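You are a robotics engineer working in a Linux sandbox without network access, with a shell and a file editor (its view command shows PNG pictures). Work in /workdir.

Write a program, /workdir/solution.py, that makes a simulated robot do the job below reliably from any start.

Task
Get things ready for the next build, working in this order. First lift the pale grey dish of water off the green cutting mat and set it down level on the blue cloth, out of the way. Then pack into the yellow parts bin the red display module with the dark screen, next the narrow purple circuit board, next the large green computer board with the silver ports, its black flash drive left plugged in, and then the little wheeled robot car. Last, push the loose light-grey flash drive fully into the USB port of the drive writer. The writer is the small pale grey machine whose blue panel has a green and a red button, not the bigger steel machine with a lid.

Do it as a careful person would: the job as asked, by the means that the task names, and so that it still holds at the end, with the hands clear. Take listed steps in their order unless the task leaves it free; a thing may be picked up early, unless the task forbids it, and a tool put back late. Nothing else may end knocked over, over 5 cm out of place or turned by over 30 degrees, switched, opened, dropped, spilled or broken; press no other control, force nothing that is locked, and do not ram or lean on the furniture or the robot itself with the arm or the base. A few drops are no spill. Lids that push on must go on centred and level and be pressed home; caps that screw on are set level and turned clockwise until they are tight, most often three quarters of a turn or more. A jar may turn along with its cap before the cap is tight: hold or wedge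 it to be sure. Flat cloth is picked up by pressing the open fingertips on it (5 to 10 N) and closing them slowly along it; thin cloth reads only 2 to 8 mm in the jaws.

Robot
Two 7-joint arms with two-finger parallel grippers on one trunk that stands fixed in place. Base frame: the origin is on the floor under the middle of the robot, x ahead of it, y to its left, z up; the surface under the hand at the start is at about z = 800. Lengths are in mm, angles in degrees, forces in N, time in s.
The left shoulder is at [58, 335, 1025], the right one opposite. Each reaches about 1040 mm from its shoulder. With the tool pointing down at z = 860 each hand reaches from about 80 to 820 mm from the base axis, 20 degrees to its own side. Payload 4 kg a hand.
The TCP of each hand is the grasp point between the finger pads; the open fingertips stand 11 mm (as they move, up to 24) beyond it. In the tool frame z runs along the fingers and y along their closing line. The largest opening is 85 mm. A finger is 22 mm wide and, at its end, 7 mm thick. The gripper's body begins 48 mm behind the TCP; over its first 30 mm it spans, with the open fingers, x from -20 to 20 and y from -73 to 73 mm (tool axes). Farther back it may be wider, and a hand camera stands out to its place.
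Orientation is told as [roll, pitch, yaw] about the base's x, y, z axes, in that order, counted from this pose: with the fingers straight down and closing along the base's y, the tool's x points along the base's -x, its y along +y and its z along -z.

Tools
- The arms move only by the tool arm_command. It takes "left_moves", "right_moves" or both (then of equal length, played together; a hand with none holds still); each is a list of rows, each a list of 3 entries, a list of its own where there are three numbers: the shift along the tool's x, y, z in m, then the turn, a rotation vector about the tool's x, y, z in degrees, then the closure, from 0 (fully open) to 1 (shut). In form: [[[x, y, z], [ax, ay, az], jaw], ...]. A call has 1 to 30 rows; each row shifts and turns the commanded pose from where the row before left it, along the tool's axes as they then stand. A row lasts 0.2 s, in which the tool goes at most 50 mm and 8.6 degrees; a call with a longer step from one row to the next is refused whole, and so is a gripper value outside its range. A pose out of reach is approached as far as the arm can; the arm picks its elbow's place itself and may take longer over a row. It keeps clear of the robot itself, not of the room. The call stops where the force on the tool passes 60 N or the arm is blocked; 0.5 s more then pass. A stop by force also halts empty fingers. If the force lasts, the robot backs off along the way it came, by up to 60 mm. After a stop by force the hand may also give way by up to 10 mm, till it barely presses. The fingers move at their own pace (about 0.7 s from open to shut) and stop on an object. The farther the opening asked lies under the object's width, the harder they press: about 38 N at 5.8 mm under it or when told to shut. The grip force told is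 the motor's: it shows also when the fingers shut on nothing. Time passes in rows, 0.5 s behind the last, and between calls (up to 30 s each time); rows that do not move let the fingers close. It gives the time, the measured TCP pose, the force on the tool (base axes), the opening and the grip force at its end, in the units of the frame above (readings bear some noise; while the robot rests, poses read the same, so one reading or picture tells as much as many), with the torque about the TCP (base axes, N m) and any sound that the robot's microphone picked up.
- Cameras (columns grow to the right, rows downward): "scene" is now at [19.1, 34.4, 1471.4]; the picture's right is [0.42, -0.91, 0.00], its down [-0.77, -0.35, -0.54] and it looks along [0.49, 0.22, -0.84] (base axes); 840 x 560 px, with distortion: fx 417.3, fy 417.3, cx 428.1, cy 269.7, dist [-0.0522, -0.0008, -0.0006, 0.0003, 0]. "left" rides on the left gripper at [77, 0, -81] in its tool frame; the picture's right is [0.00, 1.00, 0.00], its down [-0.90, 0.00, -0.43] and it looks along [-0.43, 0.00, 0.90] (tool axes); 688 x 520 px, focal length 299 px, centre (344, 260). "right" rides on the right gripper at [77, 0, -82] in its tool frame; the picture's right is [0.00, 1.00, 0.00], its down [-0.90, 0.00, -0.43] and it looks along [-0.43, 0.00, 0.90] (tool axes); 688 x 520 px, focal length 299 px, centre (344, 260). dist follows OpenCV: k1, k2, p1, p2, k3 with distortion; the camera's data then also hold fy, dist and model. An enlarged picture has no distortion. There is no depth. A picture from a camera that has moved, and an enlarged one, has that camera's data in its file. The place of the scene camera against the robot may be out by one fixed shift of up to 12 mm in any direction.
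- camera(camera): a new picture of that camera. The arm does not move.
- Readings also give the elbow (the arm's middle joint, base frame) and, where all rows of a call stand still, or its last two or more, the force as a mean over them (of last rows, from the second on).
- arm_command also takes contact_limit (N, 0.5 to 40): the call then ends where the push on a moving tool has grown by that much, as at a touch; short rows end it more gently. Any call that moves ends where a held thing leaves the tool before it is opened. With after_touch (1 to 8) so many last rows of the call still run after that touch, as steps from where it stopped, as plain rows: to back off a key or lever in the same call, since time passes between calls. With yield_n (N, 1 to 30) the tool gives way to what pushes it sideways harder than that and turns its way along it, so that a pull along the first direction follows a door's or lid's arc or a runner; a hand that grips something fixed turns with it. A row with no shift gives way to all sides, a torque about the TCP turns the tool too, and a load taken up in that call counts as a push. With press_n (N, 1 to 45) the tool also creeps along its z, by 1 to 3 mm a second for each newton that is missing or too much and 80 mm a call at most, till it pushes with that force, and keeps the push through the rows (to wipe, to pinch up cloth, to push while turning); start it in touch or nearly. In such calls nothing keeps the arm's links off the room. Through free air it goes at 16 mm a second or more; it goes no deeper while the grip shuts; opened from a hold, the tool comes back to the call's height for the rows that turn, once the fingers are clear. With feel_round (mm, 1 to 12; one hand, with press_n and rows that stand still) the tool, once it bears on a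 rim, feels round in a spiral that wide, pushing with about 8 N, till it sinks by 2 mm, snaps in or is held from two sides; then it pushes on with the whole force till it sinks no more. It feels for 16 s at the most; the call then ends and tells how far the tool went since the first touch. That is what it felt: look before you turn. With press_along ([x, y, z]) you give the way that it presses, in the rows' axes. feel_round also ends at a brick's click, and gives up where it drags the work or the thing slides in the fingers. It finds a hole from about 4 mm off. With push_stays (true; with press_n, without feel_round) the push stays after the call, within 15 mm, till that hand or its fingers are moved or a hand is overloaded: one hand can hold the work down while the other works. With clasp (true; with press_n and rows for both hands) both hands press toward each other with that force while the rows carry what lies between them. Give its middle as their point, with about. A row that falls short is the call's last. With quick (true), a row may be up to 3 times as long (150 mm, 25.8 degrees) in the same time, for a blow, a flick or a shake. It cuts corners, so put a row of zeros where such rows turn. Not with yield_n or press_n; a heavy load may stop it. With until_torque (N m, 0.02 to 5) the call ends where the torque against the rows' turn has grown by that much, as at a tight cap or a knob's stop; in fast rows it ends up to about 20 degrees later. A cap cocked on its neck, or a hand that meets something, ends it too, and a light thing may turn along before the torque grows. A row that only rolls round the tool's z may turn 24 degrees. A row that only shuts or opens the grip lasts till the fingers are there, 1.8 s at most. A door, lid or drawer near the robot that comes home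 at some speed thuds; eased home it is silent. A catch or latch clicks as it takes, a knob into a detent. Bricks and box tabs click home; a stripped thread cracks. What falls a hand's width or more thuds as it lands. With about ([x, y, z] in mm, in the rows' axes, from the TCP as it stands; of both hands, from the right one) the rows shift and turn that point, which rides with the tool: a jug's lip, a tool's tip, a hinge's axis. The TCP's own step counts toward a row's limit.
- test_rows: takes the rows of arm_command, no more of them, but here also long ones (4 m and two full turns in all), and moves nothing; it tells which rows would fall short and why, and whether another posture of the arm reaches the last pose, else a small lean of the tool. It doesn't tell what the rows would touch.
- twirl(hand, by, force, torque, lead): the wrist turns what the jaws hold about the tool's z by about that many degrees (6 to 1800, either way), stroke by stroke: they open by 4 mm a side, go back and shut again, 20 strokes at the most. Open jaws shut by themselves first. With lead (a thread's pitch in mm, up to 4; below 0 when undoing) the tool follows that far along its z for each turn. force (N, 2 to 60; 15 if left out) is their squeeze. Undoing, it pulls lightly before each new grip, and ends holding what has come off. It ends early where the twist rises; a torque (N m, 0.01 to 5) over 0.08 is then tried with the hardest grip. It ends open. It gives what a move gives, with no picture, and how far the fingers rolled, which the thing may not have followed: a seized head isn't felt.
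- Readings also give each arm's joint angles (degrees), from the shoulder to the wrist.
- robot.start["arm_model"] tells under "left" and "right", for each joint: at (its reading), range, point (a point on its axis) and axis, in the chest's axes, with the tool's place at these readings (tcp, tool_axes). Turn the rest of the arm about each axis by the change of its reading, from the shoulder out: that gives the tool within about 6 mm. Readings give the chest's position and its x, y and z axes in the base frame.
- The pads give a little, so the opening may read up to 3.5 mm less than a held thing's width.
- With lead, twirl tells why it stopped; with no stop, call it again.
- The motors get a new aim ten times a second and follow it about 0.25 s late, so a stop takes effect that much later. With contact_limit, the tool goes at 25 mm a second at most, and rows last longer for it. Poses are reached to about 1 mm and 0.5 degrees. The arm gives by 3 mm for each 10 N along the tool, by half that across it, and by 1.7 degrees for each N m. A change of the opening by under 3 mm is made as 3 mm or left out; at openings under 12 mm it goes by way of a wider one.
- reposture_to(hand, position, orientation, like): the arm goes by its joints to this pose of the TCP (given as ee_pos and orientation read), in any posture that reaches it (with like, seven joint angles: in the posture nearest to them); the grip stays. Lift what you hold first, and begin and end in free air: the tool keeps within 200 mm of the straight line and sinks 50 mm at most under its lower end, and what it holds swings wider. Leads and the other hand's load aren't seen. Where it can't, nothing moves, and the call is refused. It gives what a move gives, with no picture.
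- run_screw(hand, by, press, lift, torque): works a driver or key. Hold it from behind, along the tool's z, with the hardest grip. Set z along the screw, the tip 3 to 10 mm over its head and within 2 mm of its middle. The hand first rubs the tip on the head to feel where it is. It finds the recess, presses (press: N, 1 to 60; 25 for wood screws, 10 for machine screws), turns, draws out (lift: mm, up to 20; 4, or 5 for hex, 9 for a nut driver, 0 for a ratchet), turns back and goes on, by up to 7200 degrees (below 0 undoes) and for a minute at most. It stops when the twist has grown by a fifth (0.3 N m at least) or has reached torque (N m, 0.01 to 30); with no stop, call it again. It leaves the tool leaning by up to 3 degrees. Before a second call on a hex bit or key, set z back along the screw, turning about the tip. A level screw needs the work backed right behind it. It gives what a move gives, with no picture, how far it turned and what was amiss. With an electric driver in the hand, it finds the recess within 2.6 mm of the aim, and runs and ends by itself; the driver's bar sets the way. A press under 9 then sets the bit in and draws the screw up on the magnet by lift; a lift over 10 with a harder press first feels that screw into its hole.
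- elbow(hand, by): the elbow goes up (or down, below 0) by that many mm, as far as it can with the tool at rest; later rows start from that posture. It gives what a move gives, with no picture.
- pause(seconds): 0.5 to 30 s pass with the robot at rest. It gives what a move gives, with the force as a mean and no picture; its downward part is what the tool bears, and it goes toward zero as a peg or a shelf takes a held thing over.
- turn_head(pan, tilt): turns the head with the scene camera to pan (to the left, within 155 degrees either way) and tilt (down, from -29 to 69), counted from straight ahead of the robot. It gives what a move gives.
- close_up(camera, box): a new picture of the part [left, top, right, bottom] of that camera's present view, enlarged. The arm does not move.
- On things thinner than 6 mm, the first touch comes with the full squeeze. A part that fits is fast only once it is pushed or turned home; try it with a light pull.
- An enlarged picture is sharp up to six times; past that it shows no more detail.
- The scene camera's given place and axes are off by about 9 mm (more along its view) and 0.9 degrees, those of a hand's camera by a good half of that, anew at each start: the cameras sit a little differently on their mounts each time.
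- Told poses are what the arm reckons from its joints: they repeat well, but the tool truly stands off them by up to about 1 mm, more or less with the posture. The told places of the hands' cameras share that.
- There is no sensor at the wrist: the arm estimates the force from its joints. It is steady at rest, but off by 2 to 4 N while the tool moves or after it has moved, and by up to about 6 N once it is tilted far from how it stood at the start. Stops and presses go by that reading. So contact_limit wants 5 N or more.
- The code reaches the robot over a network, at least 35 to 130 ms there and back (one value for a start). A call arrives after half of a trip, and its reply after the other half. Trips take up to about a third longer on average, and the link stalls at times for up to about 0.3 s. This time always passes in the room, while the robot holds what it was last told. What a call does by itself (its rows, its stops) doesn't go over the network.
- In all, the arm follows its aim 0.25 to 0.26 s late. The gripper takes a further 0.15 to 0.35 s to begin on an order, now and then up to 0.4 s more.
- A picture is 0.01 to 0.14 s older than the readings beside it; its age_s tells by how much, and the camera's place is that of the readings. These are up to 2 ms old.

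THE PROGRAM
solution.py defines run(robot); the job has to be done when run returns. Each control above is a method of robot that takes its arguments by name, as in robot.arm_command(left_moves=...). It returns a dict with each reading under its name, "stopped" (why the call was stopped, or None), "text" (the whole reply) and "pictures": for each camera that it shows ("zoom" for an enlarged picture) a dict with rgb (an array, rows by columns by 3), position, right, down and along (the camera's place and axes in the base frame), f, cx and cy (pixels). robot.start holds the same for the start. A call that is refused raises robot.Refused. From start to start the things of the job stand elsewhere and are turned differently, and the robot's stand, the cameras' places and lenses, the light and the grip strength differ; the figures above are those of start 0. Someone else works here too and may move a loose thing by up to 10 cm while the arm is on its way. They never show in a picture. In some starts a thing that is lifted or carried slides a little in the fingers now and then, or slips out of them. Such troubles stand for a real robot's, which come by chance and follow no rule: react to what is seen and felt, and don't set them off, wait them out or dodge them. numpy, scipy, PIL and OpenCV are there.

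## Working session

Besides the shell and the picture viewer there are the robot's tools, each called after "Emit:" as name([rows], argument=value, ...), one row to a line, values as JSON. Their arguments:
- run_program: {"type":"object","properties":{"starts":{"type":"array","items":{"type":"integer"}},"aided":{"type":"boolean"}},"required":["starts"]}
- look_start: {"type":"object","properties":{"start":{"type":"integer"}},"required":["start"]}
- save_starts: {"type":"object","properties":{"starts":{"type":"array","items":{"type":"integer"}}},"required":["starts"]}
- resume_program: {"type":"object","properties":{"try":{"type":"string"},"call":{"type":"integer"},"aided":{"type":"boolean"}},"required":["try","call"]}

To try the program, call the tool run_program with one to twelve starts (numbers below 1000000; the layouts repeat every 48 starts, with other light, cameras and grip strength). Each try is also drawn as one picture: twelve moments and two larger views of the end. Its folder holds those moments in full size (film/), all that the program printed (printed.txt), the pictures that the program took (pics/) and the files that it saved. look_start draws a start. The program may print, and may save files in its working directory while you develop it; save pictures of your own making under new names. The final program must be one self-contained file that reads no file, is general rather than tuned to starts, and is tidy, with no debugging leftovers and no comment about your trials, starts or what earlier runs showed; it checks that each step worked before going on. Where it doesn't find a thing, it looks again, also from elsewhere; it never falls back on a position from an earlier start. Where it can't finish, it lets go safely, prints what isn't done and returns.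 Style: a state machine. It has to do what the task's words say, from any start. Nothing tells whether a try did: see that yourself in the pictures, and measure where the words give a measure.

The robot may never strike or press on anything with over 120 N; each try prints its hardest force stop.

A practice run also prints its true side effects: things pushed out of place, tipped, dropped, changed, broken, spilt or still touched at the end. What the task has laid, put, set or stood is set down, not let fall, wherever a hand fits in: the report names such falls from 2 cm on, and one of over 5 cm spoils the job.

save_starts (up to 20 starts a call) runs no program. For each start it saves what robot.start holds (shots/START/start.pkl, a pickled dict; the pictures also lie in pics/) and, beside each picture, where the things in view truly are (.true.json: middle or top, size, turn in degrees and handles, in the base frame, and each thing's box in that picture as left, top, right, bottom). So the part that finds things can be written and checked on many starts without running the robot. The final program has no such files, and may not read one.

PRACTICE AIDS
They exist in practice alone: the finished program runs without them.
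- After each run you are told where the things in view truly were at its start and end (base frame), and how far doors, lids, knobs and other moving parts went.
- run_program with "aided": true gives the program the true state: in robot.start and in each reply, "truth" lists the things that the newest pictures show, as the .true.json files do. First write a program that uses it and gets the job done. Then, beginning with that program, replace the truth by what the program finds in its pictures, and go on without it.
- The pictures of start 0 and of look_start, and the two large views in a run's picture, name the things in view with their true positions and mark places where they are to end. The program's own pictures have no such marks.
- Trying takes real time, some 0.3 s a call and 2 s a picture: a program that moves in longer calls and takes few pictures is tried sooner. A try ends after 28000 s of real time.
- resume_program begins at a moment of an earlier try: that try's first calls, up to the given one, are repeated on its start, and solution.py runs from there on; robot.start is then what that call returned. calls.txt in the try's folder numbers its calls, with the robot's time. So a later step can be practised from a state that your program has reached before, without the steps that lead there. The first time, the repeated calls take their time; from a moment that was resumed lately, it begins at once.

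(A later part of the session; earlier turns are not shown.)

Emit:
resume_program(try="025_start118", call=194)

```text
start 118: the program ran to its end; ended at 1018 s after 264 calls; force stops 0; side effects: none; picture: runs/026_start118/film.png
truly, at the start (base frame, mm): water dish middle [520.0, 195.0, 819.0], turned 0.0 degrees; screen cloth middle [327.0, 348.0, 801.0], its own corners [[211.0, 457.0, 801.0], [217.0, 239.0, 802.0], [437.0, 244.0, 801.0], [431.0, 462.0, 801.0]], 100% lying open; display module middle [636.0, 43.0, 809.0], turned -77.0 degrees; board bin top [310.0, -126.0, 804.0], turned 119.0 degrees; microcontroller board middle [589.0, 48.0, 814.0], turned -79.0 degrees; single-board computer middle [568.0, -14.0, 816.0], turned 63.0 degrees; robot car middle [660.0, 175.0, 818.0], turned -93.0 degrees; flash drive writer middle [891.0, -50.0, 839.0], turned -90.0 degrees; servo motor middle [495.0, 335.0, 813.0], turned -55.0 degrees; parts bin middle [310.0, -126.0, 862.0], turned 119.0 degrees; relay middle [565.0, 335.0, 809.0], turned -80.0 degrees; multimeter dial middle [527.0, -250.0, 839.0], turned to 0.0 degrees (shut 0.0, open 120.0); vice screw middle [520.0, 401.0, 822.0], turned to 0.0 degrees (shut 0.0, open 1800.0); left robot wheel middle [603.0, 206.0, 822.0], turned to -0.0 degrees (shut 0.0, open 360.0); probe lead middle [472.0, -245.0, 815.0]; vice jaw middle [520.0, 443.0, 826.0], slid to 0.0 (shut 0.0, open 30.0)
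truly, at the end (base frame, mm): water dish middle [294.0, 357.0, 817.0], turned 3.0 degrees; screen cloth middle [329.0, 347.0, 801.0], its own corners [[213.0, 456.0, 801.0], [218.0, 238.0, 802.0], [438.0, 242.0, 801.0], [433.0, 460.0, 801.0]], 100% lying open; display module middle [266.0, -165.0, 807.0], turned -61.0 degrees; board bin top [310.0, -126.0, 804.0], turned 118.0 degrees; microcontroller board middle [396.0, -113.0, 811.0], turned -62.0 degrees; single-board computer middle [318.0, -104.0, 813.0], turned 29.0 degrees; robot car middle [661.0, 180.0, 818.0], turned -88.0 degrees; flash drive writer middle [891.0, -50.0, 839.0], turned -90.0 degrees; board brush middle [520.0, -615.0, 817.0], turned -10.0 degrees; vice jaw middle [520.0, 443.0, 826.0], slid to 0.0 (shut 0.0, open 30.0); lithium cell middle [530.0, -548.0, 812.0], turned -90.0 degrees; lithium cell middle [530.0, -514.0, 812.0], turned -90.0 degrees; board vice middle [520.0, 470.0, 820.0], turned -90.0 degrees; meter probe middle [472.0, -388.0, 805.0], turned -90.0 degrees; lithium cell middle [530.0, -480.0, 812.0], turned -90.0 degrees; cell tray middle [530.0, -515.0, 805.0], turned -90.0 degrees
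truly, parts that move: multimeter dial turns from 0 (shut) to 120 (open) degrees: 0 at the start, 0 to 0 on the way, 0 at the end; vice screw turns from 0 (shut) to 1800 (open) degrees: 0 at the start, 0 to 0 on the way, 0 at the end; left robot wheel turns from 0 (shut) to 360 (open) degrees: -0 at the start, -4.1 to 2.6 on the way, -4.1 at the end; vice jaw slides from 0 (shut) to 30 (open) mm: 0 at the start, 0 to 0 on the way, 0 at the end; task lamp arm turns from 0 (shut) to 50 (open) degrees: 0 at the start, 0 to 0 on the way, 0 at the end; robot power switch slides from 0 (shut) to 8 (open) mm: 0 at the start, 0 to 0 on the way, -0 at the end; right robot wheel turns from 0 (shut) to 360 (open) degrees: -0 at the start, -9.1 to -0 on the way, -8.7 at the end
drag: the robot car had to be slid into the open
drag: the robot car had to be slid into the open
drag: the robot car had to be slid into the open
drag: the robot car had to be slid into the open
drag: the robot car had to be slid into the open
drag: the robot car had to be slid into the open
drag: the robot car had to be slid into the open
drag: the robot car had to be slid into the open
drag: the robot car had to be slid into the open
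drag: the robot car had to be slid into the open
drag: the robot car had to be slid into the open
not done: the robot car is not at the parts bin
```

Emit:
resume_program(try="025_start122", call=213)

```text
start 122: the program ran to its end; ended at 507 s after 34 calls; force stops 0; side effects: none; picture: runs/027_start122/film.png
truly, at the start (base frame, mm): water dish middle [470.0, 195.0, 819.0], turned 0.0 degrees; screen cloth middle [277.0, 348.0, 801.0], its own corners [[161.0, 457.0, 801.0], [167.0, 239.0, 802.0], [387.0, 244.0, 801.0], [381.0, 461.0, 801.0]], 100% lying open; display module middle [586.0, 43.0, 809.0], turned -78.0 degrees; board bin top [233.0, -178.0, 804.0], turned 89.0 degrees; microcontroller board middle [539.0, 48.0, 814.0], turned -79.0 degrees; single-board computer middle [518.0, -14.0, 816.0], turned 62.0 degrees; robot car middle [610.0, 175.0, 818.0], turned -93.0 degrees; flash drive writer middle [797.0, -54.0, 839.0], turned 3.0 degrees; left robot wheel middle [553.0, 206.0, 822.0], turned to -0.0 degrees (shut 0.0, open 360.0); servo motor middle [445.0, 335.0, 813.0], turned -55.0 degrees; relay middle [515.0, 335.0, 809.0], turned -80.0 degrees; ultrasonic distance sensor middle [548.0, -81.0, 818.0], turned -79.0 degrees; multimeter dial middle [477.0, -250.0, 839.0], turned to 0.0 degrees (shut 0.0, open 120.0); robot power switch middle [609.0, 227.0, 828.0], slid to 0.0 (shut 0.0, open 8.0); vice screw middle [470.0, 401.0, 822.0], turned to 0.0 degrees (shut 0.0, open 1800.0); small lithium cell middle [535.0, -122.0, 805.0], turned -86.0 degrees
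truly, at the end (base frame, mm): water dish middle [281.0, 373.0, 817.0], turned -6.0 degrees; screen cloth middle [277.0, 348.0, 801.0], its own corners [[161.0, 457.0, 801.0], [167.0, 239.0, 802.0], [387.0, 244.0, 801.0], [381.0, 462.0, 801.0]], 100% lying open; display module middle [177.0, -191.0, 807.0], turned -88.0 degrees; board bin top [232.0, -182.0, 804.0], turned 90.0 degrees; microcontroller board middle [314.0, -209.0, 811.0], turned -91.0 degrees; single-board computer middle [249.0, -167.0, 813.0], turned 2.0 degrees; robot car middle [215.0, -181.0, 835.0], turned 89.0 degrees; parts bin middle [232.0, -182.0, 862.0], turned 90.0 degrees; right robot wheel middle [273.0, -209.0, 840.0], turned to -18.7 degrees (shut 0.0, open 360.0); left robot wheel middle [157.0, -209.0, 834.0], turned to -38.2 degrees (shut 0.0, open 360.0); probe lead middle [422.0, -245.0, 815.0]; multimeter dial middle [477.0, -250.0, 839.0], turned to 0.0 degrees (shut 0.0, open 120.0); multimeter middle [489.0, -250.0, 820.0], turned -90.0 degrees; board brush middle [470.0, -615.0, 817.0], turned -10.0 degrees; meter probe middle [422.0, -388.0, 805.0], turned -90.0 degrees; lithium cell middle [480.0, -548.0, 812.0], turned -90.0 degrees
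truly, parts that move: left robot wheel turns from 0 (shut) to 360 (open) degrees: -0 at the start, -41 to 2.1 on the way, -38.2 at the end; multimeter dial turns from 0 (shut) to 120 (open) degrees: 0 at the start, 0 to 0 on the way, 0 at the end; robot power switch slides from 0 (shut) to 8 (open) mm: 0 at the start, 0 to 0 on the way, 0 at the end; vice screw turns from 0 (shut) to 1800 (open) degrees: 0 at the start, 0 to 0 on the way, 0 at the end; vice jaw slides from 0 (shut) to 30 (open) mm: 0 at the start, 0 to 0 on the way, 0 at the end; task lamp arm turns from 0 (shut) to 50 (open) degrees: 0 at the start, 0 to 0 on the way, 0 at the end; right robot wheel turns from 0 (shut) to 360 (open) degrees: -0 at the start, -26.5 to 4.9 on the way, -18.7 at the end
```

```bash
cd /workdir; cat build.sh; ls; ls src; wc -l src/*.py; cat mr
```

```text
#!/bin/bash
# ./build.sh dev [extra] | final
cd /workdir; F="src/a_base.py src/b_arm.py src/c_space.py src/d_sight.py src/e_shapes.py src/f_things.py src/g_hand.py src/h_job.py"
if [ "$1" = final ]; then cat $F | grep -v "#dev$" > solution.py; else cat $F src/z_dev.py $2 > solution.py; fi
python -m py_compile solution.py && wc -l solution.py
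__pycache__
bintest.py
build.sh
cal_025_start118.pkl
cal_025_start122.pkl
caltest.py
caltest2.py
dbg.py
dd.py
dev.py
dtest.py
dv.py
hit.py
ins.py
insstat.py
land.py
lg
mkres.py
mock.py
mockrun.py
mont.py
mr
pb.pkl
pb.py
pb2.py
pics
plan48.py
plan48.txt
rall.py
refine.py
runs
shots
solution.py
src
src_017
src_018
src_020
src_023
src_024
src_025
st
start0
summ.py
summ2.py
t1.py
t2.py
t3.py
t4.py
t5.py
t6.py
t7.py
view
why.py
wit.py
a_base.py
b_arm.py
c_space.py
d_sight.py
e_shapes.py
f_things.py
g_hand.py
h_job.py
kin0.py
x1.py
x10.py
x2.py
x3.py
x4.py
x5.py
x6.py
x7.py
x8.py
x9.py
xlib.py
z_dev.py
   224 src/a_base.py
   197 src/b_arm.py
   232 src/c_space.py
   258 src/d_sight.py
    99 src/e_shapes.py
   197 src/f_things.py
   196 src/g_hand.py
   845 src/h_job.py
    22 src/kin0.py
    24 src/x1.py
    35 src/x10.py
    31 src/x2.py
    26 src/x3.py
    23 src/x4.py
    51 src/x5.py
    42 src/x6.py
    92 src/x7.py
    40 src/x8.py
    56 src/x9.py
    52 src/xlib.py
    46 src/z_dev.py
  2788 total
#!/bin/bash
(timeout 570 python mockrun.py $(seq 0 2 47) 2>&1 | grep -v "all done" > /tmp/m0.txt & timeout 570 python mockrun.py $(seq 1 2 47) 2>&1 | grep -v "all done" > /tmp/m1.txt; wait)
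cat /tmp/m0.txt /tmp/m1.txt | sort -n | sed 's/unwind/U/g; s/:flash//g; s/rows [0-9]* rep [0-9]* //; s/relay 0 //; s/v[ha] d[^|]*|*//g; s/  */ /g' | cut -c1-220 | paste -sd';' | fold -w 4000
```

```bash
cd /workdir; cat src/h_job.py
```

```text
# ---------------------------------------------------------------- finding things on the bench

def grounded(fit, view):
    """A fit that lies sunk in the bench, brought up along the line of sight."""
    sunk, sight = BENCH - apply(fit.pose, fit.shape.points)[:, 2].min(), view.pose[:3, 3] - fit.pose[:3, 3]
    return fit._replace(pose=shifted(fit.pose, max(sunk, 0) * sight / sight[2]))


class Scout:
    """Keeps the things' poses up to date, with the head camera and, where that fails, the hands' cameras."""

    # Roll, pitch and height above the bench at which a fallen thing is tried.
    LIES = [(0, 0, 3), (0, 0, 22), (25, 0, 2), (-25, 0, 2), (0, 20, 2), (0, -20, 2), (0, 0, 42),
            (55, 0, 2), (-55, 0, 2), (0, 45, 2), (0, -45, 2)]

    def __init__(self, link, things, hands):
        self.things, self.hands = things, hands
        self.head = Camera(link, "scene")
        self.decoys = []
        self.covers = {}
        self.bench_before = self.floor_before = self.floor = self.unchanged = None
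        self.haunts = []

    def overview(self, points):
        view = self.head.close_up(points)
        for hand in self.hands:
            view.screens += hand.arm.bulk() + (hand.held.blocks(hand.load_pose) if hand.held else [])
        return view

    def from_above(self, points, judge):
        """Let a free hand look down on these points; tells what `judge` makes of that view."""
        for hand in sorted(self.hands, key=lambda hand: -hand.arm.sign * points[:, 1].mean()):
            view = not hand.held and hand.look_from_above(points, 330)
            if view:
                verdict = judge(hand, view)
                hand.pilot.park()
                return verdict
        return False

    def search(self, thing, look, centre, half=150):
        """Search a patch of the bench, then look closely at the best matches."""
        view = look(patch(centre, half + 0.7 * thing.shape.radius))
        view.screens += self.decoys
        frame, fits = upright(centre[0], centre[1], BENCH + (4 if thing.grips else 0), 0), []
        for shape, rest in thing.looks:
            found = shape.find(view, frame, half, rest=rest, play=SLIDING)
            if found.rating > 0.5:
                closer = look(thing.surroundings(found.pose, 25))
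                found = shape.find(closer, levelled(found.pose @ inverse(rest)), 20, rest=rest, play=SLIDING)
            fits.append(self.vetted(thing, found))
        return thing.accept(most_likely(fits))

    def search_by_hand(self, thing, centre):
        return self.from_above(patch(centre, 150), lambda hand, _: self.search(thing, hand.look, centre))

    def discover(self, thing, view, centre, half):
        """Search a hand's view for a thing that may lie any way up, on top of something, or aslant."""
        fits = []
        for roll, pitch, height in self.LIES:
            for shape, rest in thing.looks:
                lie = pose(axes=turn((roll, pitch, 0))) @ rest
                frame = upright(centre[0], centre[1], BENCH + height - apply(lie, thing.points)[:, 2].min(), 0)
                found = self.vetted(thing, shape.find(view, frame, half, rest=lie, play=LYING))
                fits.append((found.rating - slant(found.pose @ inverse(rest)) / 200, found))
            merit, best = max(fits, key=lambda pair: pair[0])
            if merit > 1.35:
                break
        return thing.accept(grounded(best, view), 1.05)

    def inspect(self, thing, centre, half):
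        return self.from_above(patch(centre, half + thing.shape.radius), lambda _, view: self.discover(thing, view, centre, half))

    def locate(self, thing, hint=None):
        """Look round the hint or the last known place, then farther and farther from it."""
        hint = (thing.pose[:3, 3] if hint is None else hint)[:2]
        grid = sorted(itertools.product((330, 590, 850), (-390, -130, 130, 390)), key=lambda c: np.linalg.norm(c - hint))
        for centres in ([hint], grid[:4], grid[4:]):
            if any(self.search(thing, self.overview, centre) for centre in centres):
                return True
            if any(self.search_by_hand(thing, centre) for centre in centres[:4]):
                return True
        return False

    def require(self, thing, hint=None):
        if not self.locate(thing, hint):
            raise Trouble(f"the {thing.name} is not to be seen", weight=5)

    def trace(self, thing):
        """Look for a lost thing where the bench has changed, and round its last known place."""
        hint = thing.pose[:2, 3]
        changes = sorted(self.changes(), key=lambda change: np.linalg.norm(change[0] - hint))[:5]
        log('   changes', [(c.round().tolist(), round(h)) for c, h in changes], 'hint', hint.round()) #dev
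        return (any(self.search(thing, self.overview, *change) for change in changes)
                or self.search(thing, self.overview, hint)
                or any(self.inspect(thing, *change) for change in changes))

    def peer_behind(self, thing):
        """Look for a lost thing where the bin and the writer hide the bench from the head camera."""
        hint, eye, spots = thing.pose[:3, 3], self.head.whole.told[:3, 3], []
        for screen in (self.things.bin, self.things.writer):
            (_, x), (_, y), _ = screen.solids[0]
            ring = apply(screen.pose, Face((-x - 40, x + 40), (-y - 40, y + 40), 5, None).border(100)[0])
            spots += list(ring[np.any([block.crossed(eye, ring) for block in screen.blocks(screen.pose)], axis=0)])
        spots.sort(key=lambda spot: np.linalg.norm(spot - hint))
        return any(self.inspect(thing, spot, 60) for spot in spots if np.linalg.norm((spot - hint)[:2]) < 250)

    def refit(self, thing, view, half=25, turns=12, play=STANDING, least=1.0):
        """Find the thing again near its known pose; tells whether it is there."""
        return thing.accept(thing.shape.find(view, thing.stance, half, turns, thing.rest, play), least)

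    def pinpoint(self, thing, view):
        """Find the thing in a hand's view; it may lie on something, and so be nearer to the head than it seemed."""
        stance = thing.stance
        sight = self.head.whole.told[:3, 3] - stance[:3, 3]
        fits = []
        for height in (0, 12, 25, 40, 55):
            frame = shifted(stance, height * sight / sight[2])
            fits += [thing.shape.find(view, frame, 25, 12, rest, LYING if thing.lifted else STANDING) for rest in thing.rests[:2]]
            if most_likely(fits).rating > 1.2:
                break
        return thing.accept(grounded(most_likely(fits), view)) or thing.lifted and self.discover(thing, view, stance[:3, 3], 25)

    # ------------------------------------------------------------ noticing changes

    def colours_round(self, frame, half=340, pitch=4.0):
        """The head camera's view and colours of a grid on the bench, and which of its cells show."""
        ticks = np.arange(-half, half + 1, pitch)
        grid = apply(frame, np.stack(np.meshgrid(ticks, ticks, 0, indexing="ij"), axis=-1))[:, :, 0]
        view = self.overview(grid.reshape(-1, 3))
        colours = sample(cv2.GaussianBlur(view.rgb, (0, 0), 0.3 * pitch), view.project(grid)).astype(float)
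        return view, colours, view.shows(grid.reshape(-1, 3)).reshape(len(ticks), -1)

    def remember(self):
        """Note how the bench and the bin's floor look before an errand."""
        frame = upright(*apply(self.things.mat.pose, (-20, -60, 6)), 0)
        self.bench_before, self.floor_before = (frame, *self.colours_round(frame, 430, 2.5)[1:]), self.floor
        self.unchanged, self.haunts = None, []

    def changes(self):
        """Middles and half sizes of the patches of the bench that look other than remembered."""
        frame, before, shown_before = self.bench_before
        _, after, shown = self.colours_round(frame, 430, 2.5)
        changed = changed_cells(before, after) * (shown & shown_before)
        _pk.dump((before.astype(np.uint8), after.astype(np.uint8), shown & shown_before, frame), open('ch%03d.pkl' % _N[0], 'wb')) #dev
        count, labels = cv2.connectedComponents(cv2.dilate(changed, np.ones((11, 11), np.uint8)))
        self.unchanged = ((labels == 0) & shown & shown_before).astype(np.float32)
        for cells in (np.argwhere(changed * (labels == k)) * 2.5 - 430 for k in range(1, count)):
            if len(cells) > 15:
                yield frame[:2, 3] + (cells.min(axis=0) + cells.max(axis=0)) / 2, np.clip(np.ptp(cells, axis=0).max() / 2, 30, 150)

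    def vetted(self, thing, fit):
        """What was lifted in this errand cannot lie where the head camera sees no change, unless it was taken from there."""
        if self.unchanged is None or not any(lifted is thing for lifted, _ in self.haunts):
            return fit
        frame, eye, points = self.bench_before[0], self.head.whole.told[:3, 3], apply(fit.pose, fit.shape.spots)
        cells = (points + (frame[2, 3] - points[:, 2:]) * (eye - points) / (eye[2] - points[:, 2:]) - frame[:3, 3] + 430) / 2.5
        screens = [block for other in (self.things.bin, self.things.writer) for block in other.blocks(other.pose)]
        hidden = np.any([block.crossed(eye, points) for block in screens], axis=0)
        same = sample(self.unchanged, cells[:, 1::-1])[:, 0] * ~hidden
        if fit.rating > 0.9: log('      same %.2f' % same.mean()) #dev
        if same.mean() > 0.85 and all(distance(fit.pose, place) > 15 for _, place in self.haunts):
            return fit._replace(rating=0.0)
        return fit

    def gauge_bin(self, hand, view):
        """Measure the bin from above, either end first, and note how its floor looks."""
        box = self.things.bin
        if box.accept(most_likely(BIN.find(view, box.stance @ upright(0, 0, 0, yaw), 25, 12, play=(99, 99, 1, 0.1, 0.1, 99))
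                                  for yaw in (0, 180))):
            self.floor = view.flatten(shifted(box.pose, 12 * UP), (66, 108), 0.4)[0]

    def bin_has_gained(self):
        """Whether something new lies in the bin since the errand began."""
        if self.floor is None or self.floor_before is None:
            return False
        log('   bin gain', changed_cells(self.floor_before, self.floor).sum()) #dev
        return changed_cells(self.floor_before, self.floor).sum() > 90

    def mark_goal(self, goal):
        """Find a goal, and note where its colour is seen so that a later move of it shows."""
        self.require(goal)
        self.floor = None
        if goal is self.things.bin:
            self.from_above(goal.surroundings(goal.pose, 30), self.gauge_bin)
        elif goal is self.things.writer:
            self.from_above(goal.surroundings(goal.pose, 30), lambda _, view: self.refit(goal, view))
        goal.pose = levelled(goal.pose)
        if goal is not self.things.writer:
            view, colours, shown = self.colours_round(goal.pose)
            colour = np.median(sample(view.rgb, view.project(apply(goal.pose, goal.shape.spots)))[:, 0], axis=0)
            covered = ~shown | (colour_gaps(colours, colour)[0] < 0.22)
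            self.covers[goal.name] = goal.pose, colour, cv2.dilate(covered.astype(np.uint8), np.ones((3, 3), np.uint8)) > 0

    def check_goal(self, goal):
        """The cloth's or the bin's colour must not be seen where it was not before."""
        frame, colour, covered = self.covers[goal.name]
        _, colours, shown = self.colours_round(frame)
        tint, light = colour_gaps(colours, colour)
        fresh = shown & ~covered & (tint < 0.13) & (np.abs(light) < 0.8)
        log('   fresh', fresh.sum(), cv2.erode(fresh.astype(np.uint8), np.ones((2, 2), np.uint8)).sum(), 'shown', shown.sum(), 'covered', covered.sum()) #dev
        if cv2.erode(fresh.astype(np.uint8), np.ones((2, 2), np.uint8)).sum() > 15:
            raise Trouble(f"the {goal.name} is no longer where it was")

    def free_places(self, thing):
        """Places on the bench in front of the mat with room for the thing and the fingers, the bare ones first."""
        radius, places = thing.shape.radius + 25, []
        others = [other for other in vars(self.things).values() if other not in (thing, self.things.mat)]
        view = self.overview(patch(apply(self.things.mat.pose, (-200, 0, 0)), 280))
        for x, y in itertools.product((-170 - radius, -120, -280), (0, 70, -70, 140, -140)):
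            frame = upright(*apply(self.things.mat.pose, (x, y, 0))[:2], BENCH, 0)
            flat = tones(cv2.medianBlur(view.flatten(frame, radius, 0.4)[0], 5))
            clutter = np.mean(np.linalg.norm(flat - np.median(flat, axis=(0, 1)), axis=2) > 16)
            if all(gap(other.blocks(other.pose), frame[:3, 3] + 10 * UP) > radius for other in others):
                places.append((max(clutter, 0.01), frame))
        log('   places', [(round(c, 2), f[:2, 3].round().tolist()) for c, f in places]) #dev
        return [frame for _, frame in sorted(places, key=lambda place: place[0])[:3]]


# ---------------------------------------------------------------- choosing hand, grip and place

NOWHERE = -100.0


class Planner:
    """Rates grips and places by the room they leave and the reach they spare."""

    def __init__(self, things, room, hands, errands):
        self.things, self.room, self.hands, self.errands = things, room, hands, errands
        self.berths = {}

    def other(self, hand):
        return self.hands[hand is self.hands[0]]

    def neighbours(self, thing, place):
        return [other for other in self.errands if other is not thing
                and distance(other.pose, place) < thing.shape.radius + other.shape.radius + 20]

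    @property
    def walls(self):
        return bin_walls(self.things.bin.pose) + self.things.writer.blocks(self.things.writer.pose) + self.room.bystanders()

    def finger_room(self, thing, place, hold):
        blocks = hand_blocks(hold.opening, place @ hold.pose)
        room = min((gap(blocks[:8], other.tops) for other in self.neighbours(thing, place)), default=np.inf)
        return min(room, gap(self.walls, outline(blocks, 15)))

    @staticmethod
    def ground_room(thing, place, hold):
        """How far the fingertips stay above the thing's lowest point."""
        return outline(hand_blocks(hold.width, place @ hold.pose)[:2], 40)[:, 2].min() - apply(place, thing.points)[:, 2].min()

    def ease(self, hand, place, hold, height):
        """Up to 2, how easily the arm stands at a pose and above it, less where it barely fits; None where it cannot."""
        target = place @ hold.pose
        slack = hand.arm.chain.slack(target) / 50
        for margin, cost in ((4, 0), (0, 3)) if slack > 0.15 else ():
            comfort = min(slack, hand.pilot.comfort(shifted(target, height * UP), margin, hold.release, alone=True))
            if comfort > 0.15:
                return 2 - 6 * (1 - comfort) ** 2 - cost
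        return None

    def stowings(self, thing, hold):
        """Poses of the thing in the bin's frame, each with the room that it and the hand have there."""
< truncated lines 266-539 >
...anned = thing.settled, self.hold.pose
        for other in planner.neighbours(thing, place):
            self.scout.refit(other, view, 10, 6)
        kin = [hold for hold in thing.grips if angle(hold.pose, planned) < 1 and distance(hold.pose, planned) < 7
               and points_down(place @ hold.pose) and planner.finger_room(thing, place, hold) > -1
               and planner.ease(hand, place, hold, Hand.HOVER) is not None]
        if not kin:
            return self.plan
        self.hold = max(kin, key=lambda hold: min(planner.finger_room(thing, place, hold), 4) - 0.05 * distance(hold.pose, planned))
        hover = shifted(place @ self.hold.pose, Hand.HOVER * UP)
        return self.grasp if distance(hover, hand.arm.pose) < 6 and angle(hover, hand.arm.pose) < 4 else self.approach

    def grasp(self):
        """Go down and shut the fingers; for a thin thing, the fingertips first feel for what it lies on."""
        thing, hand = self.thing, self.hand
        target = thing.settled @ self.hold.pose
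        hand.arm.line(shifted(target, 40 * UP), step=10)
        if self.planner.ground_room(thing, thing.settled, self.hold) < 1.2:
            short = hand.creep(shifted(target, -8 * UP), slow=16) - 10
            hand.retreat(UP)
        else:
            short = hand.creep(target)
        if short > 3.5 or not hand.close_on(self.hold):
            self.fumbles.append(target)
            raise Trouble(f"the fingers did not get round the {thing.name}")
        hand.take_hold(thing, self.hold)
        self.scout.haunts.append((thing, thing.pose))
        lift = (Hand.LOW if hand.pilot.spillable else Hand.HOVER) * UP
        hand.refuge = shifted(hand.arm.pose, lift)
        hand.retreat(lift, step=8)
        self.snapped, self.troubles_at_grasp = False, self.troubles
        return self.dispatch

    def check_hold(self):
        """A hand's own camera cannot tell how the small drive sits; that is left to the other hand's."""
        if self.thing is self.things.drive:
            self.hand.feel_hold()
        else:
            self.hand.check_hold()

    def dispatch(self):
        """With the thing in hand: on to its goal, to the other hand, or to a place where it can be taken anew."""
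        thing, hand, planner = self.thing, self.hand, self.planner
        if self.troubles >= self.troubles_at_grasp + 3:
            return self.relay
        self.check_hold()
        if planner.best_spot(hand, hand.grip, planner.spots(thing, hand.grip)):
            return self.aim if thing is self.things.drive else self.deliver
        if thing is self.things.drive and (onward := planner.onward_grip(hand, hand.grip)):
            self.hold = onward[1]
            return self.hand_over
        return self.relay

    def set_down(self, choose, check=lambda: None, pile=8):
        """Carry the thing over the best spot that `choose` names, measure again, lower it to a touch and let go."""
        thing, hand = self.thing, self.hand
        arm, gently = hand.arm, hand.pilot.spillable
        for attempt in range(5):
            found = self.planner.best_spot(hand, hand.grip, choose(), arm.joints)
            if found is None:
                raise Trouble(f"the {thing.name} cannot be set down as it is held")
            spot = found[1]
            target = spot.pose @ hand.grip.pose
            above = shifted(target, (Hand.LOW if gently else spot.height) * UP)
            if attempt and distance(above, arm.pose) < 6 and angle(above, arm.pose) < 2:
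                break
            hand.pilot.go(above, *((12, 2) if gently else (30, 6)))
            self.check_hold()
            check()
        beyond = 0 if gently else 8
        arm.line(shifted(above, -10 * UP), step=10)
        short = hand.creep(shifted(target, -beyond * UP), slow=pile + 12) - beyond
        hand.feel_hold()
        if short > pile + 6:
            raise Trouble(f"the {thing.name} met something on its way down")
        hand.let_go()
        hand.retreat((spot.height - max(short, 0)) * UP)

    def deliver(self):
        thing, hand = self.thing, self.hand
        goal = thing.goal

        def check():
            self.scout.check_goal(goal)
            if goal is self.things.bin:
                view = hand.look_past_load(goal.surroundings(goal.pose))
                goal.pose = levelled(goal.shape.fit([view], goal.pose, (5, 0.5, 0.1, 0.1, 0.1, 0.5), goal.pose).pose)

        pile = (26 if thing is self.things.car else 8) + 16 * self.fallen_in
        self.set_down(lambda: self.planner.spots(thing, hand.grip), check, pile)
        return self.verify

    def relay(self):
        """Lay the thing on a bare part of the bench, turned so that it can be taken on from there."""
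        thing, hand, planner = self.thing, self.hand, self.planner
        frames = self.scout.free_places(thing)
        for frame in frames:
            for rest, yaw in itertools.product(thing.rests, (0, 45, -45, 90, -90, 135, -135, 180)):
                place = frame @ upright(0, 0, 0, heading(thing.pose) + yaw) @ rest
                lowest = outline(hand_blocks(hand.grip.width, place @ hand.grip.pose), 20)[:, 2].min()
                spots = [Spot(shifted(place, max(BENCH - lowest, 1.5) * UP), np.inf, Hand.HOVER)]
                if (lowest > BENCH - 10 and planner.best_spot(hand, hand.grip, spots)
                        and any(merit > NOWHERE / 2 for merit, _, _ in planner.picks(thing, place))):
                    self.set_down(lambda: spots)
                    thing.pose = place
                    return self.plan
        if not frames or hand.pilot.spillable:
            raise Trouble(f"there is no place to lay down the {thing.name}")
        hand.pilot.go(pose(frames[0][:3, 3] + 130 * UP, tool_axes(180)), 30, 6)
        hand.put_down()
        raise Trouble(f"the {thing.name} had to be laid down as it hung")

    def arrived(self, thing):
        x, y, z = np.abs(apply(inverse(thing.goal.pose), thing.pose[:3, 3]))
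        if thing.goal is self.things.bin:
            return x < 70 and y < 113 and z < 80
        return thing.goal is self.things.cloth and max(x, y) < 45 and slant(thing.pose) < 5

    def verify(self):
        thing, hand = self.thing, self.hand
        hand.arm.set_width(85)
        thing.pose = levelled(thing.pose)
        view = hand.look(thing.surroundings(thing.pose, 30))
        if not (self.scout.refit(thing, view, play=LYING, least=0.6) and self.arrived(thing)):
            raise Trouble(f"the {thing.name} is not made out where it was set down")
        return self.advance

    def advance(self):
        self.errands.pop(0)
        self.begin_errand()
        return self.prepare if self.errands else self.finish

    # ------------------------------------------------------------ the flash drive

    def hand_over(self):
        drive, giver, taken, planner = self.thing, self.hand, self.hold, self.planner
        taker = planner.other(giver)
        taker.pilot.park()
        taker.arm.set_width(taken.opening)
        meeting = planner.meeting(giver, giver.grip, taken)
        giver.pilot.go(meeting @ giver.grip.pose, 30, 6)
        view = taker.look_at_load(giver)
        giver.feel_hold()
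        if view and giver.check_hold_in(view):
            if planner.room_between(giver.grip, taken) < 0 or angle(giver.load_pose, meeting) > 15:
                taker.pilot.park()
                return self.dispatch
        target = giver.load_pose @ taken.pose
        taker.pilot.go(nudged(target, (0, 0, -70, 0, 0, 0)))
        taker.arm.line(nudged(target, (0, 0, -25, 0, 0, 0)), step=10)
        if taker.creep(target) > 3.5 or not taker.close_on(taken):
            taker.retreat(-85 * target[:3, 2])
            raise Trouble("the other hand got no hold of the flash drive")
        taker.take_hold(drive, taken)
        taker.refuge = pose(meeting[:3, 3], tool_axes(180))
        self.hand = taker
        giver.let_go()
        giver.retreat(-85 * giver.arm.pose[:3, 2])
        giver.pilot.park()
        return self.dispatch

    @property
    def port(self):
        return self.things.writer.pose @ PORT_ON_WRITER

    def seat(self):
        """The tool's pose with the held drive fully in the port."""
        found = self.planner.best_spot(self.hand, self.hand.grip, self.planner.seats(self.port, self.hand.grip))
        if found is None:
            raise Trouble("the port cannot be reached with the drive as it is held")
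        return found[1].pose @ self.hand.grip.pose

    def aim(self):
        """Bring the drive near the port and measure the port with the same hand's camera."""
        hand, writer = self.hand, self.things.writer
        port, target = self.port, self.seat()
        ahead = unit(target[:3, 2] * [1, 1, 0])
        steps = sorted(itertools.product((70, 90, 115, 140), (45, 65, 85, 105)), key=sum)
        perches = [shifted(target, up * UP - back * ahead) for back, up in steps]
        perches.sort(key=lambda perch: hand.hides(perch, apply(port, PORT.points)))
        hand.pilot.go(next((perch for perch in perches if hand.pilot.comfort(perch, 12)), perches[-1]), 30, 6)
        hand.feel_hold()
        if not self.scout.refit(writer, hand.look_past_load(writer.surroundings(writer.pose, 60)), 110, 30, least=0.85):
            raise Trouble("the drive writer is no longer where it was")
        if distance(port, self.port) > 12:
            return self.dispatch
        view = hand.look_past_load(apply(self.port, 2 * PORT.points))
        found = PORT.find(view, self.port, 4, turns=3, play=(99, 99, 0.7, 0.1, 0.1, 1))
        if found.rating > 1:
            writer.pose = found.pose @ inverse(PORT_ON_WRITER)
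        elif self.troubles == self.troubles_at_grasp:
            raise Trouble("the port is not made out")
        return self.align

    def align(self):
        """Hold the drive over the port, where the other hand's camera sees both in one picture."""
        hand, port = self.hand, self.port
        hand.pilot.go(shifted(self.seat(), 30 * UP), 12, 2)
        expected = hand.load_pose
        view = self.planner.other(hand).look_at_load(hand, apply(port, PORT.points))
        hand.feel_hold()
        if view:
            found = PORT.find(view, port, 5, turns=3, play=(99, 99, 0.1, 0.1, 0.1, 0.5))
            if found.rating > 0.8:
                view.pose = shifted(view.pose, port[:3, 3] - found.pose[:3, 3])
            if not (hand.check_hold_in(view) and found.rating > 0.8) and self.troubles < self.troubles_at_grasp + 2:
                raise Trouble("the drive and the port are not both made out")
        return self.insert if distance(expected, hand.load_pose) < 3 and angle(expected, hand.load_pose) < 4 else self.align

    def insert(self):
        """Lower the plug into the slot, trying round it and then feeling for it, and press ever harder until it snaps home."""
        hand, target = self.hand, self.seat()
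        arm, down = hand.arm, (-self.port[:3, 2] @ target[:3, :3]).tolist()
        self.link.sounds.clear()

        def snapped():
            return any("snap" in sound for sound in self.link.sounds)

        def entered():
            return -6 < arm.pose[2, 3] - target[2, 3] < 7

        for x, y in ((0, 0), (0, 1), (0, -1), (1.2, 0), (-1.2, 0), (0, 0)):
            aim = shifted(target, self.port[:3, :3] @ (x, y, 0))
            arm.line(shifted(aim, 17 * UP), step=4)
            hand.creep(shifted(aim, 4 * UP), slow=13)
            if entered():
                break
        else:
            arm.follow([], rest=4, press_n=12, press_along=down, feel_round=5)
        for force in (16, 22, 28, 34):
            if entered() and hand.loaded and not snapped():
                arm.follow([], rest=8, press_n=force, press_along=down)
        if not snapped():
            hand.retreat(30 * UP)
            raise Trouble("the flash drive did not snap into the port")
        self.snapped = True
        hand.let_go()
        self.planner.other(hand).pilot.park()
        hand.retreat(35 * UP - 25 * target[:3, 2])
        hand.retreat(-50 * target[:3, 2])
        return self.confirm

    def confirm(self):
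        """The drive must be seen standing where it snapped in."""
        drive, hand, writer = self.thing, self.hand, self.things.writer
        hand.arm.set_width(85)
        view = hand.look(drive.surroundings(drive.pose, 15))
        view.screens += writer.blocks(writer.pose)
        frame = square_to(drive.pose[:3, 3], view.pose[:3, 3] - drive.pose[:3, 3])
        if not drive.accept(drive.shape.find(view, frame, 8, 8, inverse(frame) @ drive.pose, (4, 4, 4, 3, 3, 3), drive.pose), 0.6):
            raise Trouble("the flash drive is not made out in the port")
        return self.advance

    # ------------------------------------------------------------ when a step has failed, and the end

    def recover(self):
        """Back off, then find anew everything that the present errand depends on."""
        for hand in sorted(self.hands, key=lambda hand: hand.loaded):
            hand.withdraw()
        if not self.surveyed:
            return self.survey
        if not self.errands:
            return self.finish
        if not self.prepared:
            return self.prepare
        self.scout.mark_goal(self.thing.goal)
        return self.dispatch if self.hand and self.hand.held else self.seek

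    def seek(self):
        thing, scout = self.thing, self.scout
        seen = scout.trace(thing)
        if self.arrived(thing) if seen else self.snapped or scout.bin_has_gained():
            self.fallen_in += thing.goal is self.things.bin
            return self.advance
        if not seen and not scout.peer_behind(thing):
            self.forget()
            scout.require(thing)
            if self.arrived(thing):
                return self.advance
        for other in self.planner.neighbours(thing, thing.pose):
            self.scout.search(other, self.scout.overview, other.pose[:3, 3], 110)
        return self.plan

    def finish(self):
        """Take the hands away; the dish, set down long ago, must still stand on its cloth."""
        dish, cloth = self.things.dish, self.things.cloth
        for hand in self.hands:
            hand.pilot.park()
        if all(self.scout.search(thing, self.scout.overview, thing.pose[:3, 3]) for thing in (cloth, dish)):
            if distance(dish.pose, cloth.pose) > 75:
                self.errands.append(dish)
                raise Trouble("the dish of water is no longer well on the cloth")
        print("all done")

    def give_up(self):
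        """Tell what is left to do, set down what is held and take the hands away."""
        for thing in self.errands:
            print(f"not done: the {thing.name} is not at the {thing.goal.name}")
        for hand in sorted(self.hands, key=lambda hand: hand.loaded):
            hand.withdraw()
            if hand.held:
                hand.put_down()
                hand.withdraw()


def run(robot):
    Job(robot).run()
```

```bash
cd /workdir; ./build.sh dev; cat src/x10.py; (SKIP=5 timeout 200 python mockrun.py 28 10 25 33 2>&1 | tail -12) & (SKIP=4 timeout 200 python mockrun.py 22 2>&1 | tail -5); wait
```

```text
2294 solution.py

# ---- experiment (practice only): go on from a moment of an earlier try
class Proxy:
    def __init__(self,robot,start): self.r=robot; self.start=start
    def __getattr__(self,n): return getattr(self.r,n)
def run(robot):
    r=robot.pause(seconds=0.5)
    name='025_start122' if r['time_s']>430 else '025_start118'
    start=dict(_pk.load(open('/workdir/shots/26/start.pkl','rb'))); start.update({k:v for k,v in r.items() if k!='pictures'})
    start['pictures']={c:robot.camera(camera=c)['pictures'][c] for c in ('scene','left','right')}
    job=Job(Proxy(robot,start)); c=_pk.load(open(f'/workdir/cal_{name}.pkl','rb')); th=job.things
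    job.scout.head.correction=c['scene']
    for h in job.hands: h.arm.camera.correction=c[h.arm.side]; h.arm.closure=1-h.arm.width/85
    if name.endswith('122'):
        th.mat.pose=upright(574,50,800,0); th.bin.pose=upright(232,-182,800,90); th.writer.pose=upright(797,-54,800,3); th.cloth.pose=upright(277,348,800,0); th.dish.pose=upright(283,319,803,0); th.drive.pose=upright(650,-229,800,20)
        th.car.pose=upright(250,-130,900,90)
    else:
        th.mat.pose=upright(624,50,800,0); th.bin.pose=upright(310,-126,800,118.3); th.writer.pose=upright(891,-50,800,-90); th.cloth.pose=upright(327,348,800,0); th.dish.pose=upright(305,371,803,0); th.drive.pose=upright(700,-229,800,20)
        th.car.pose=upright(664,180,803,-89.5)
        th.car.sides=(th.car.sides[0]._replace(grips=top_grips((12,),6,14.5,68,78,tilts=(0,))),th.car.sides[1]); th.car.lies_as(CAR)
        g=job.grasp
        def grasp():
            hand=job.hand; target=job.thing.settled@job.hold.pose; log('target',_d6(target))
            hand.arm.line(shifted(target,20*UP),step=10)
            for w in (78,74):
                hand.arm.set_width(w); hand.creep(shifted(target,-10*UP),slow=20); job.link.call('pause',seconds=0.5)
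                log('probe tip z',hand.arm.pose[2,3]-fingertip(hand.arm.width)); hand.retreat(12*UP)
            hand.arm.set_width(78); job.grasp=g
            return g()
        job.grasp=grasp
    th.car.lifted=True; del job.errands[:4]; del job.errands[1:]; job.surveyed=True; job.finish=lambda:None
    def first():
        job.prepare(); job.scout.require(th.car); return job.plan
    job.survey=first
    job.run()
22 rows 581 rep 1 ho 1 relay 0 10s vh d218 y0.82 n0.55 s0.83 | va d354 y0.69 n0.53 s0.54 p1.00
28 rows 492 rep 1 ho 2 relay 0 9s vh d219 y0.79 n0.49 s0.88 | vh d223 y0.58 n0.52 s0.65 | va d282 y0.59 n0.59 s0.29 p1.00
10 rows 413 rep 2 ho 1 relay 0 9s vh d219 y0.56 n0.55 s0.83 | va d356 y0.63 n0.63 s0.54 p1.00
25 rows 369 rep 1 ho 1 relay 0 7s vh d219 y0.64 n0.57 s0.83 | va d288 y0.87 n0.87 s0.67 p1.00
33 rows 398 rep 0 ho 1 relay 0 8s vh d218 y0.82 n0.55 s0.83 | va d354 y0.69 n0.53 s0.54 p1.00
```

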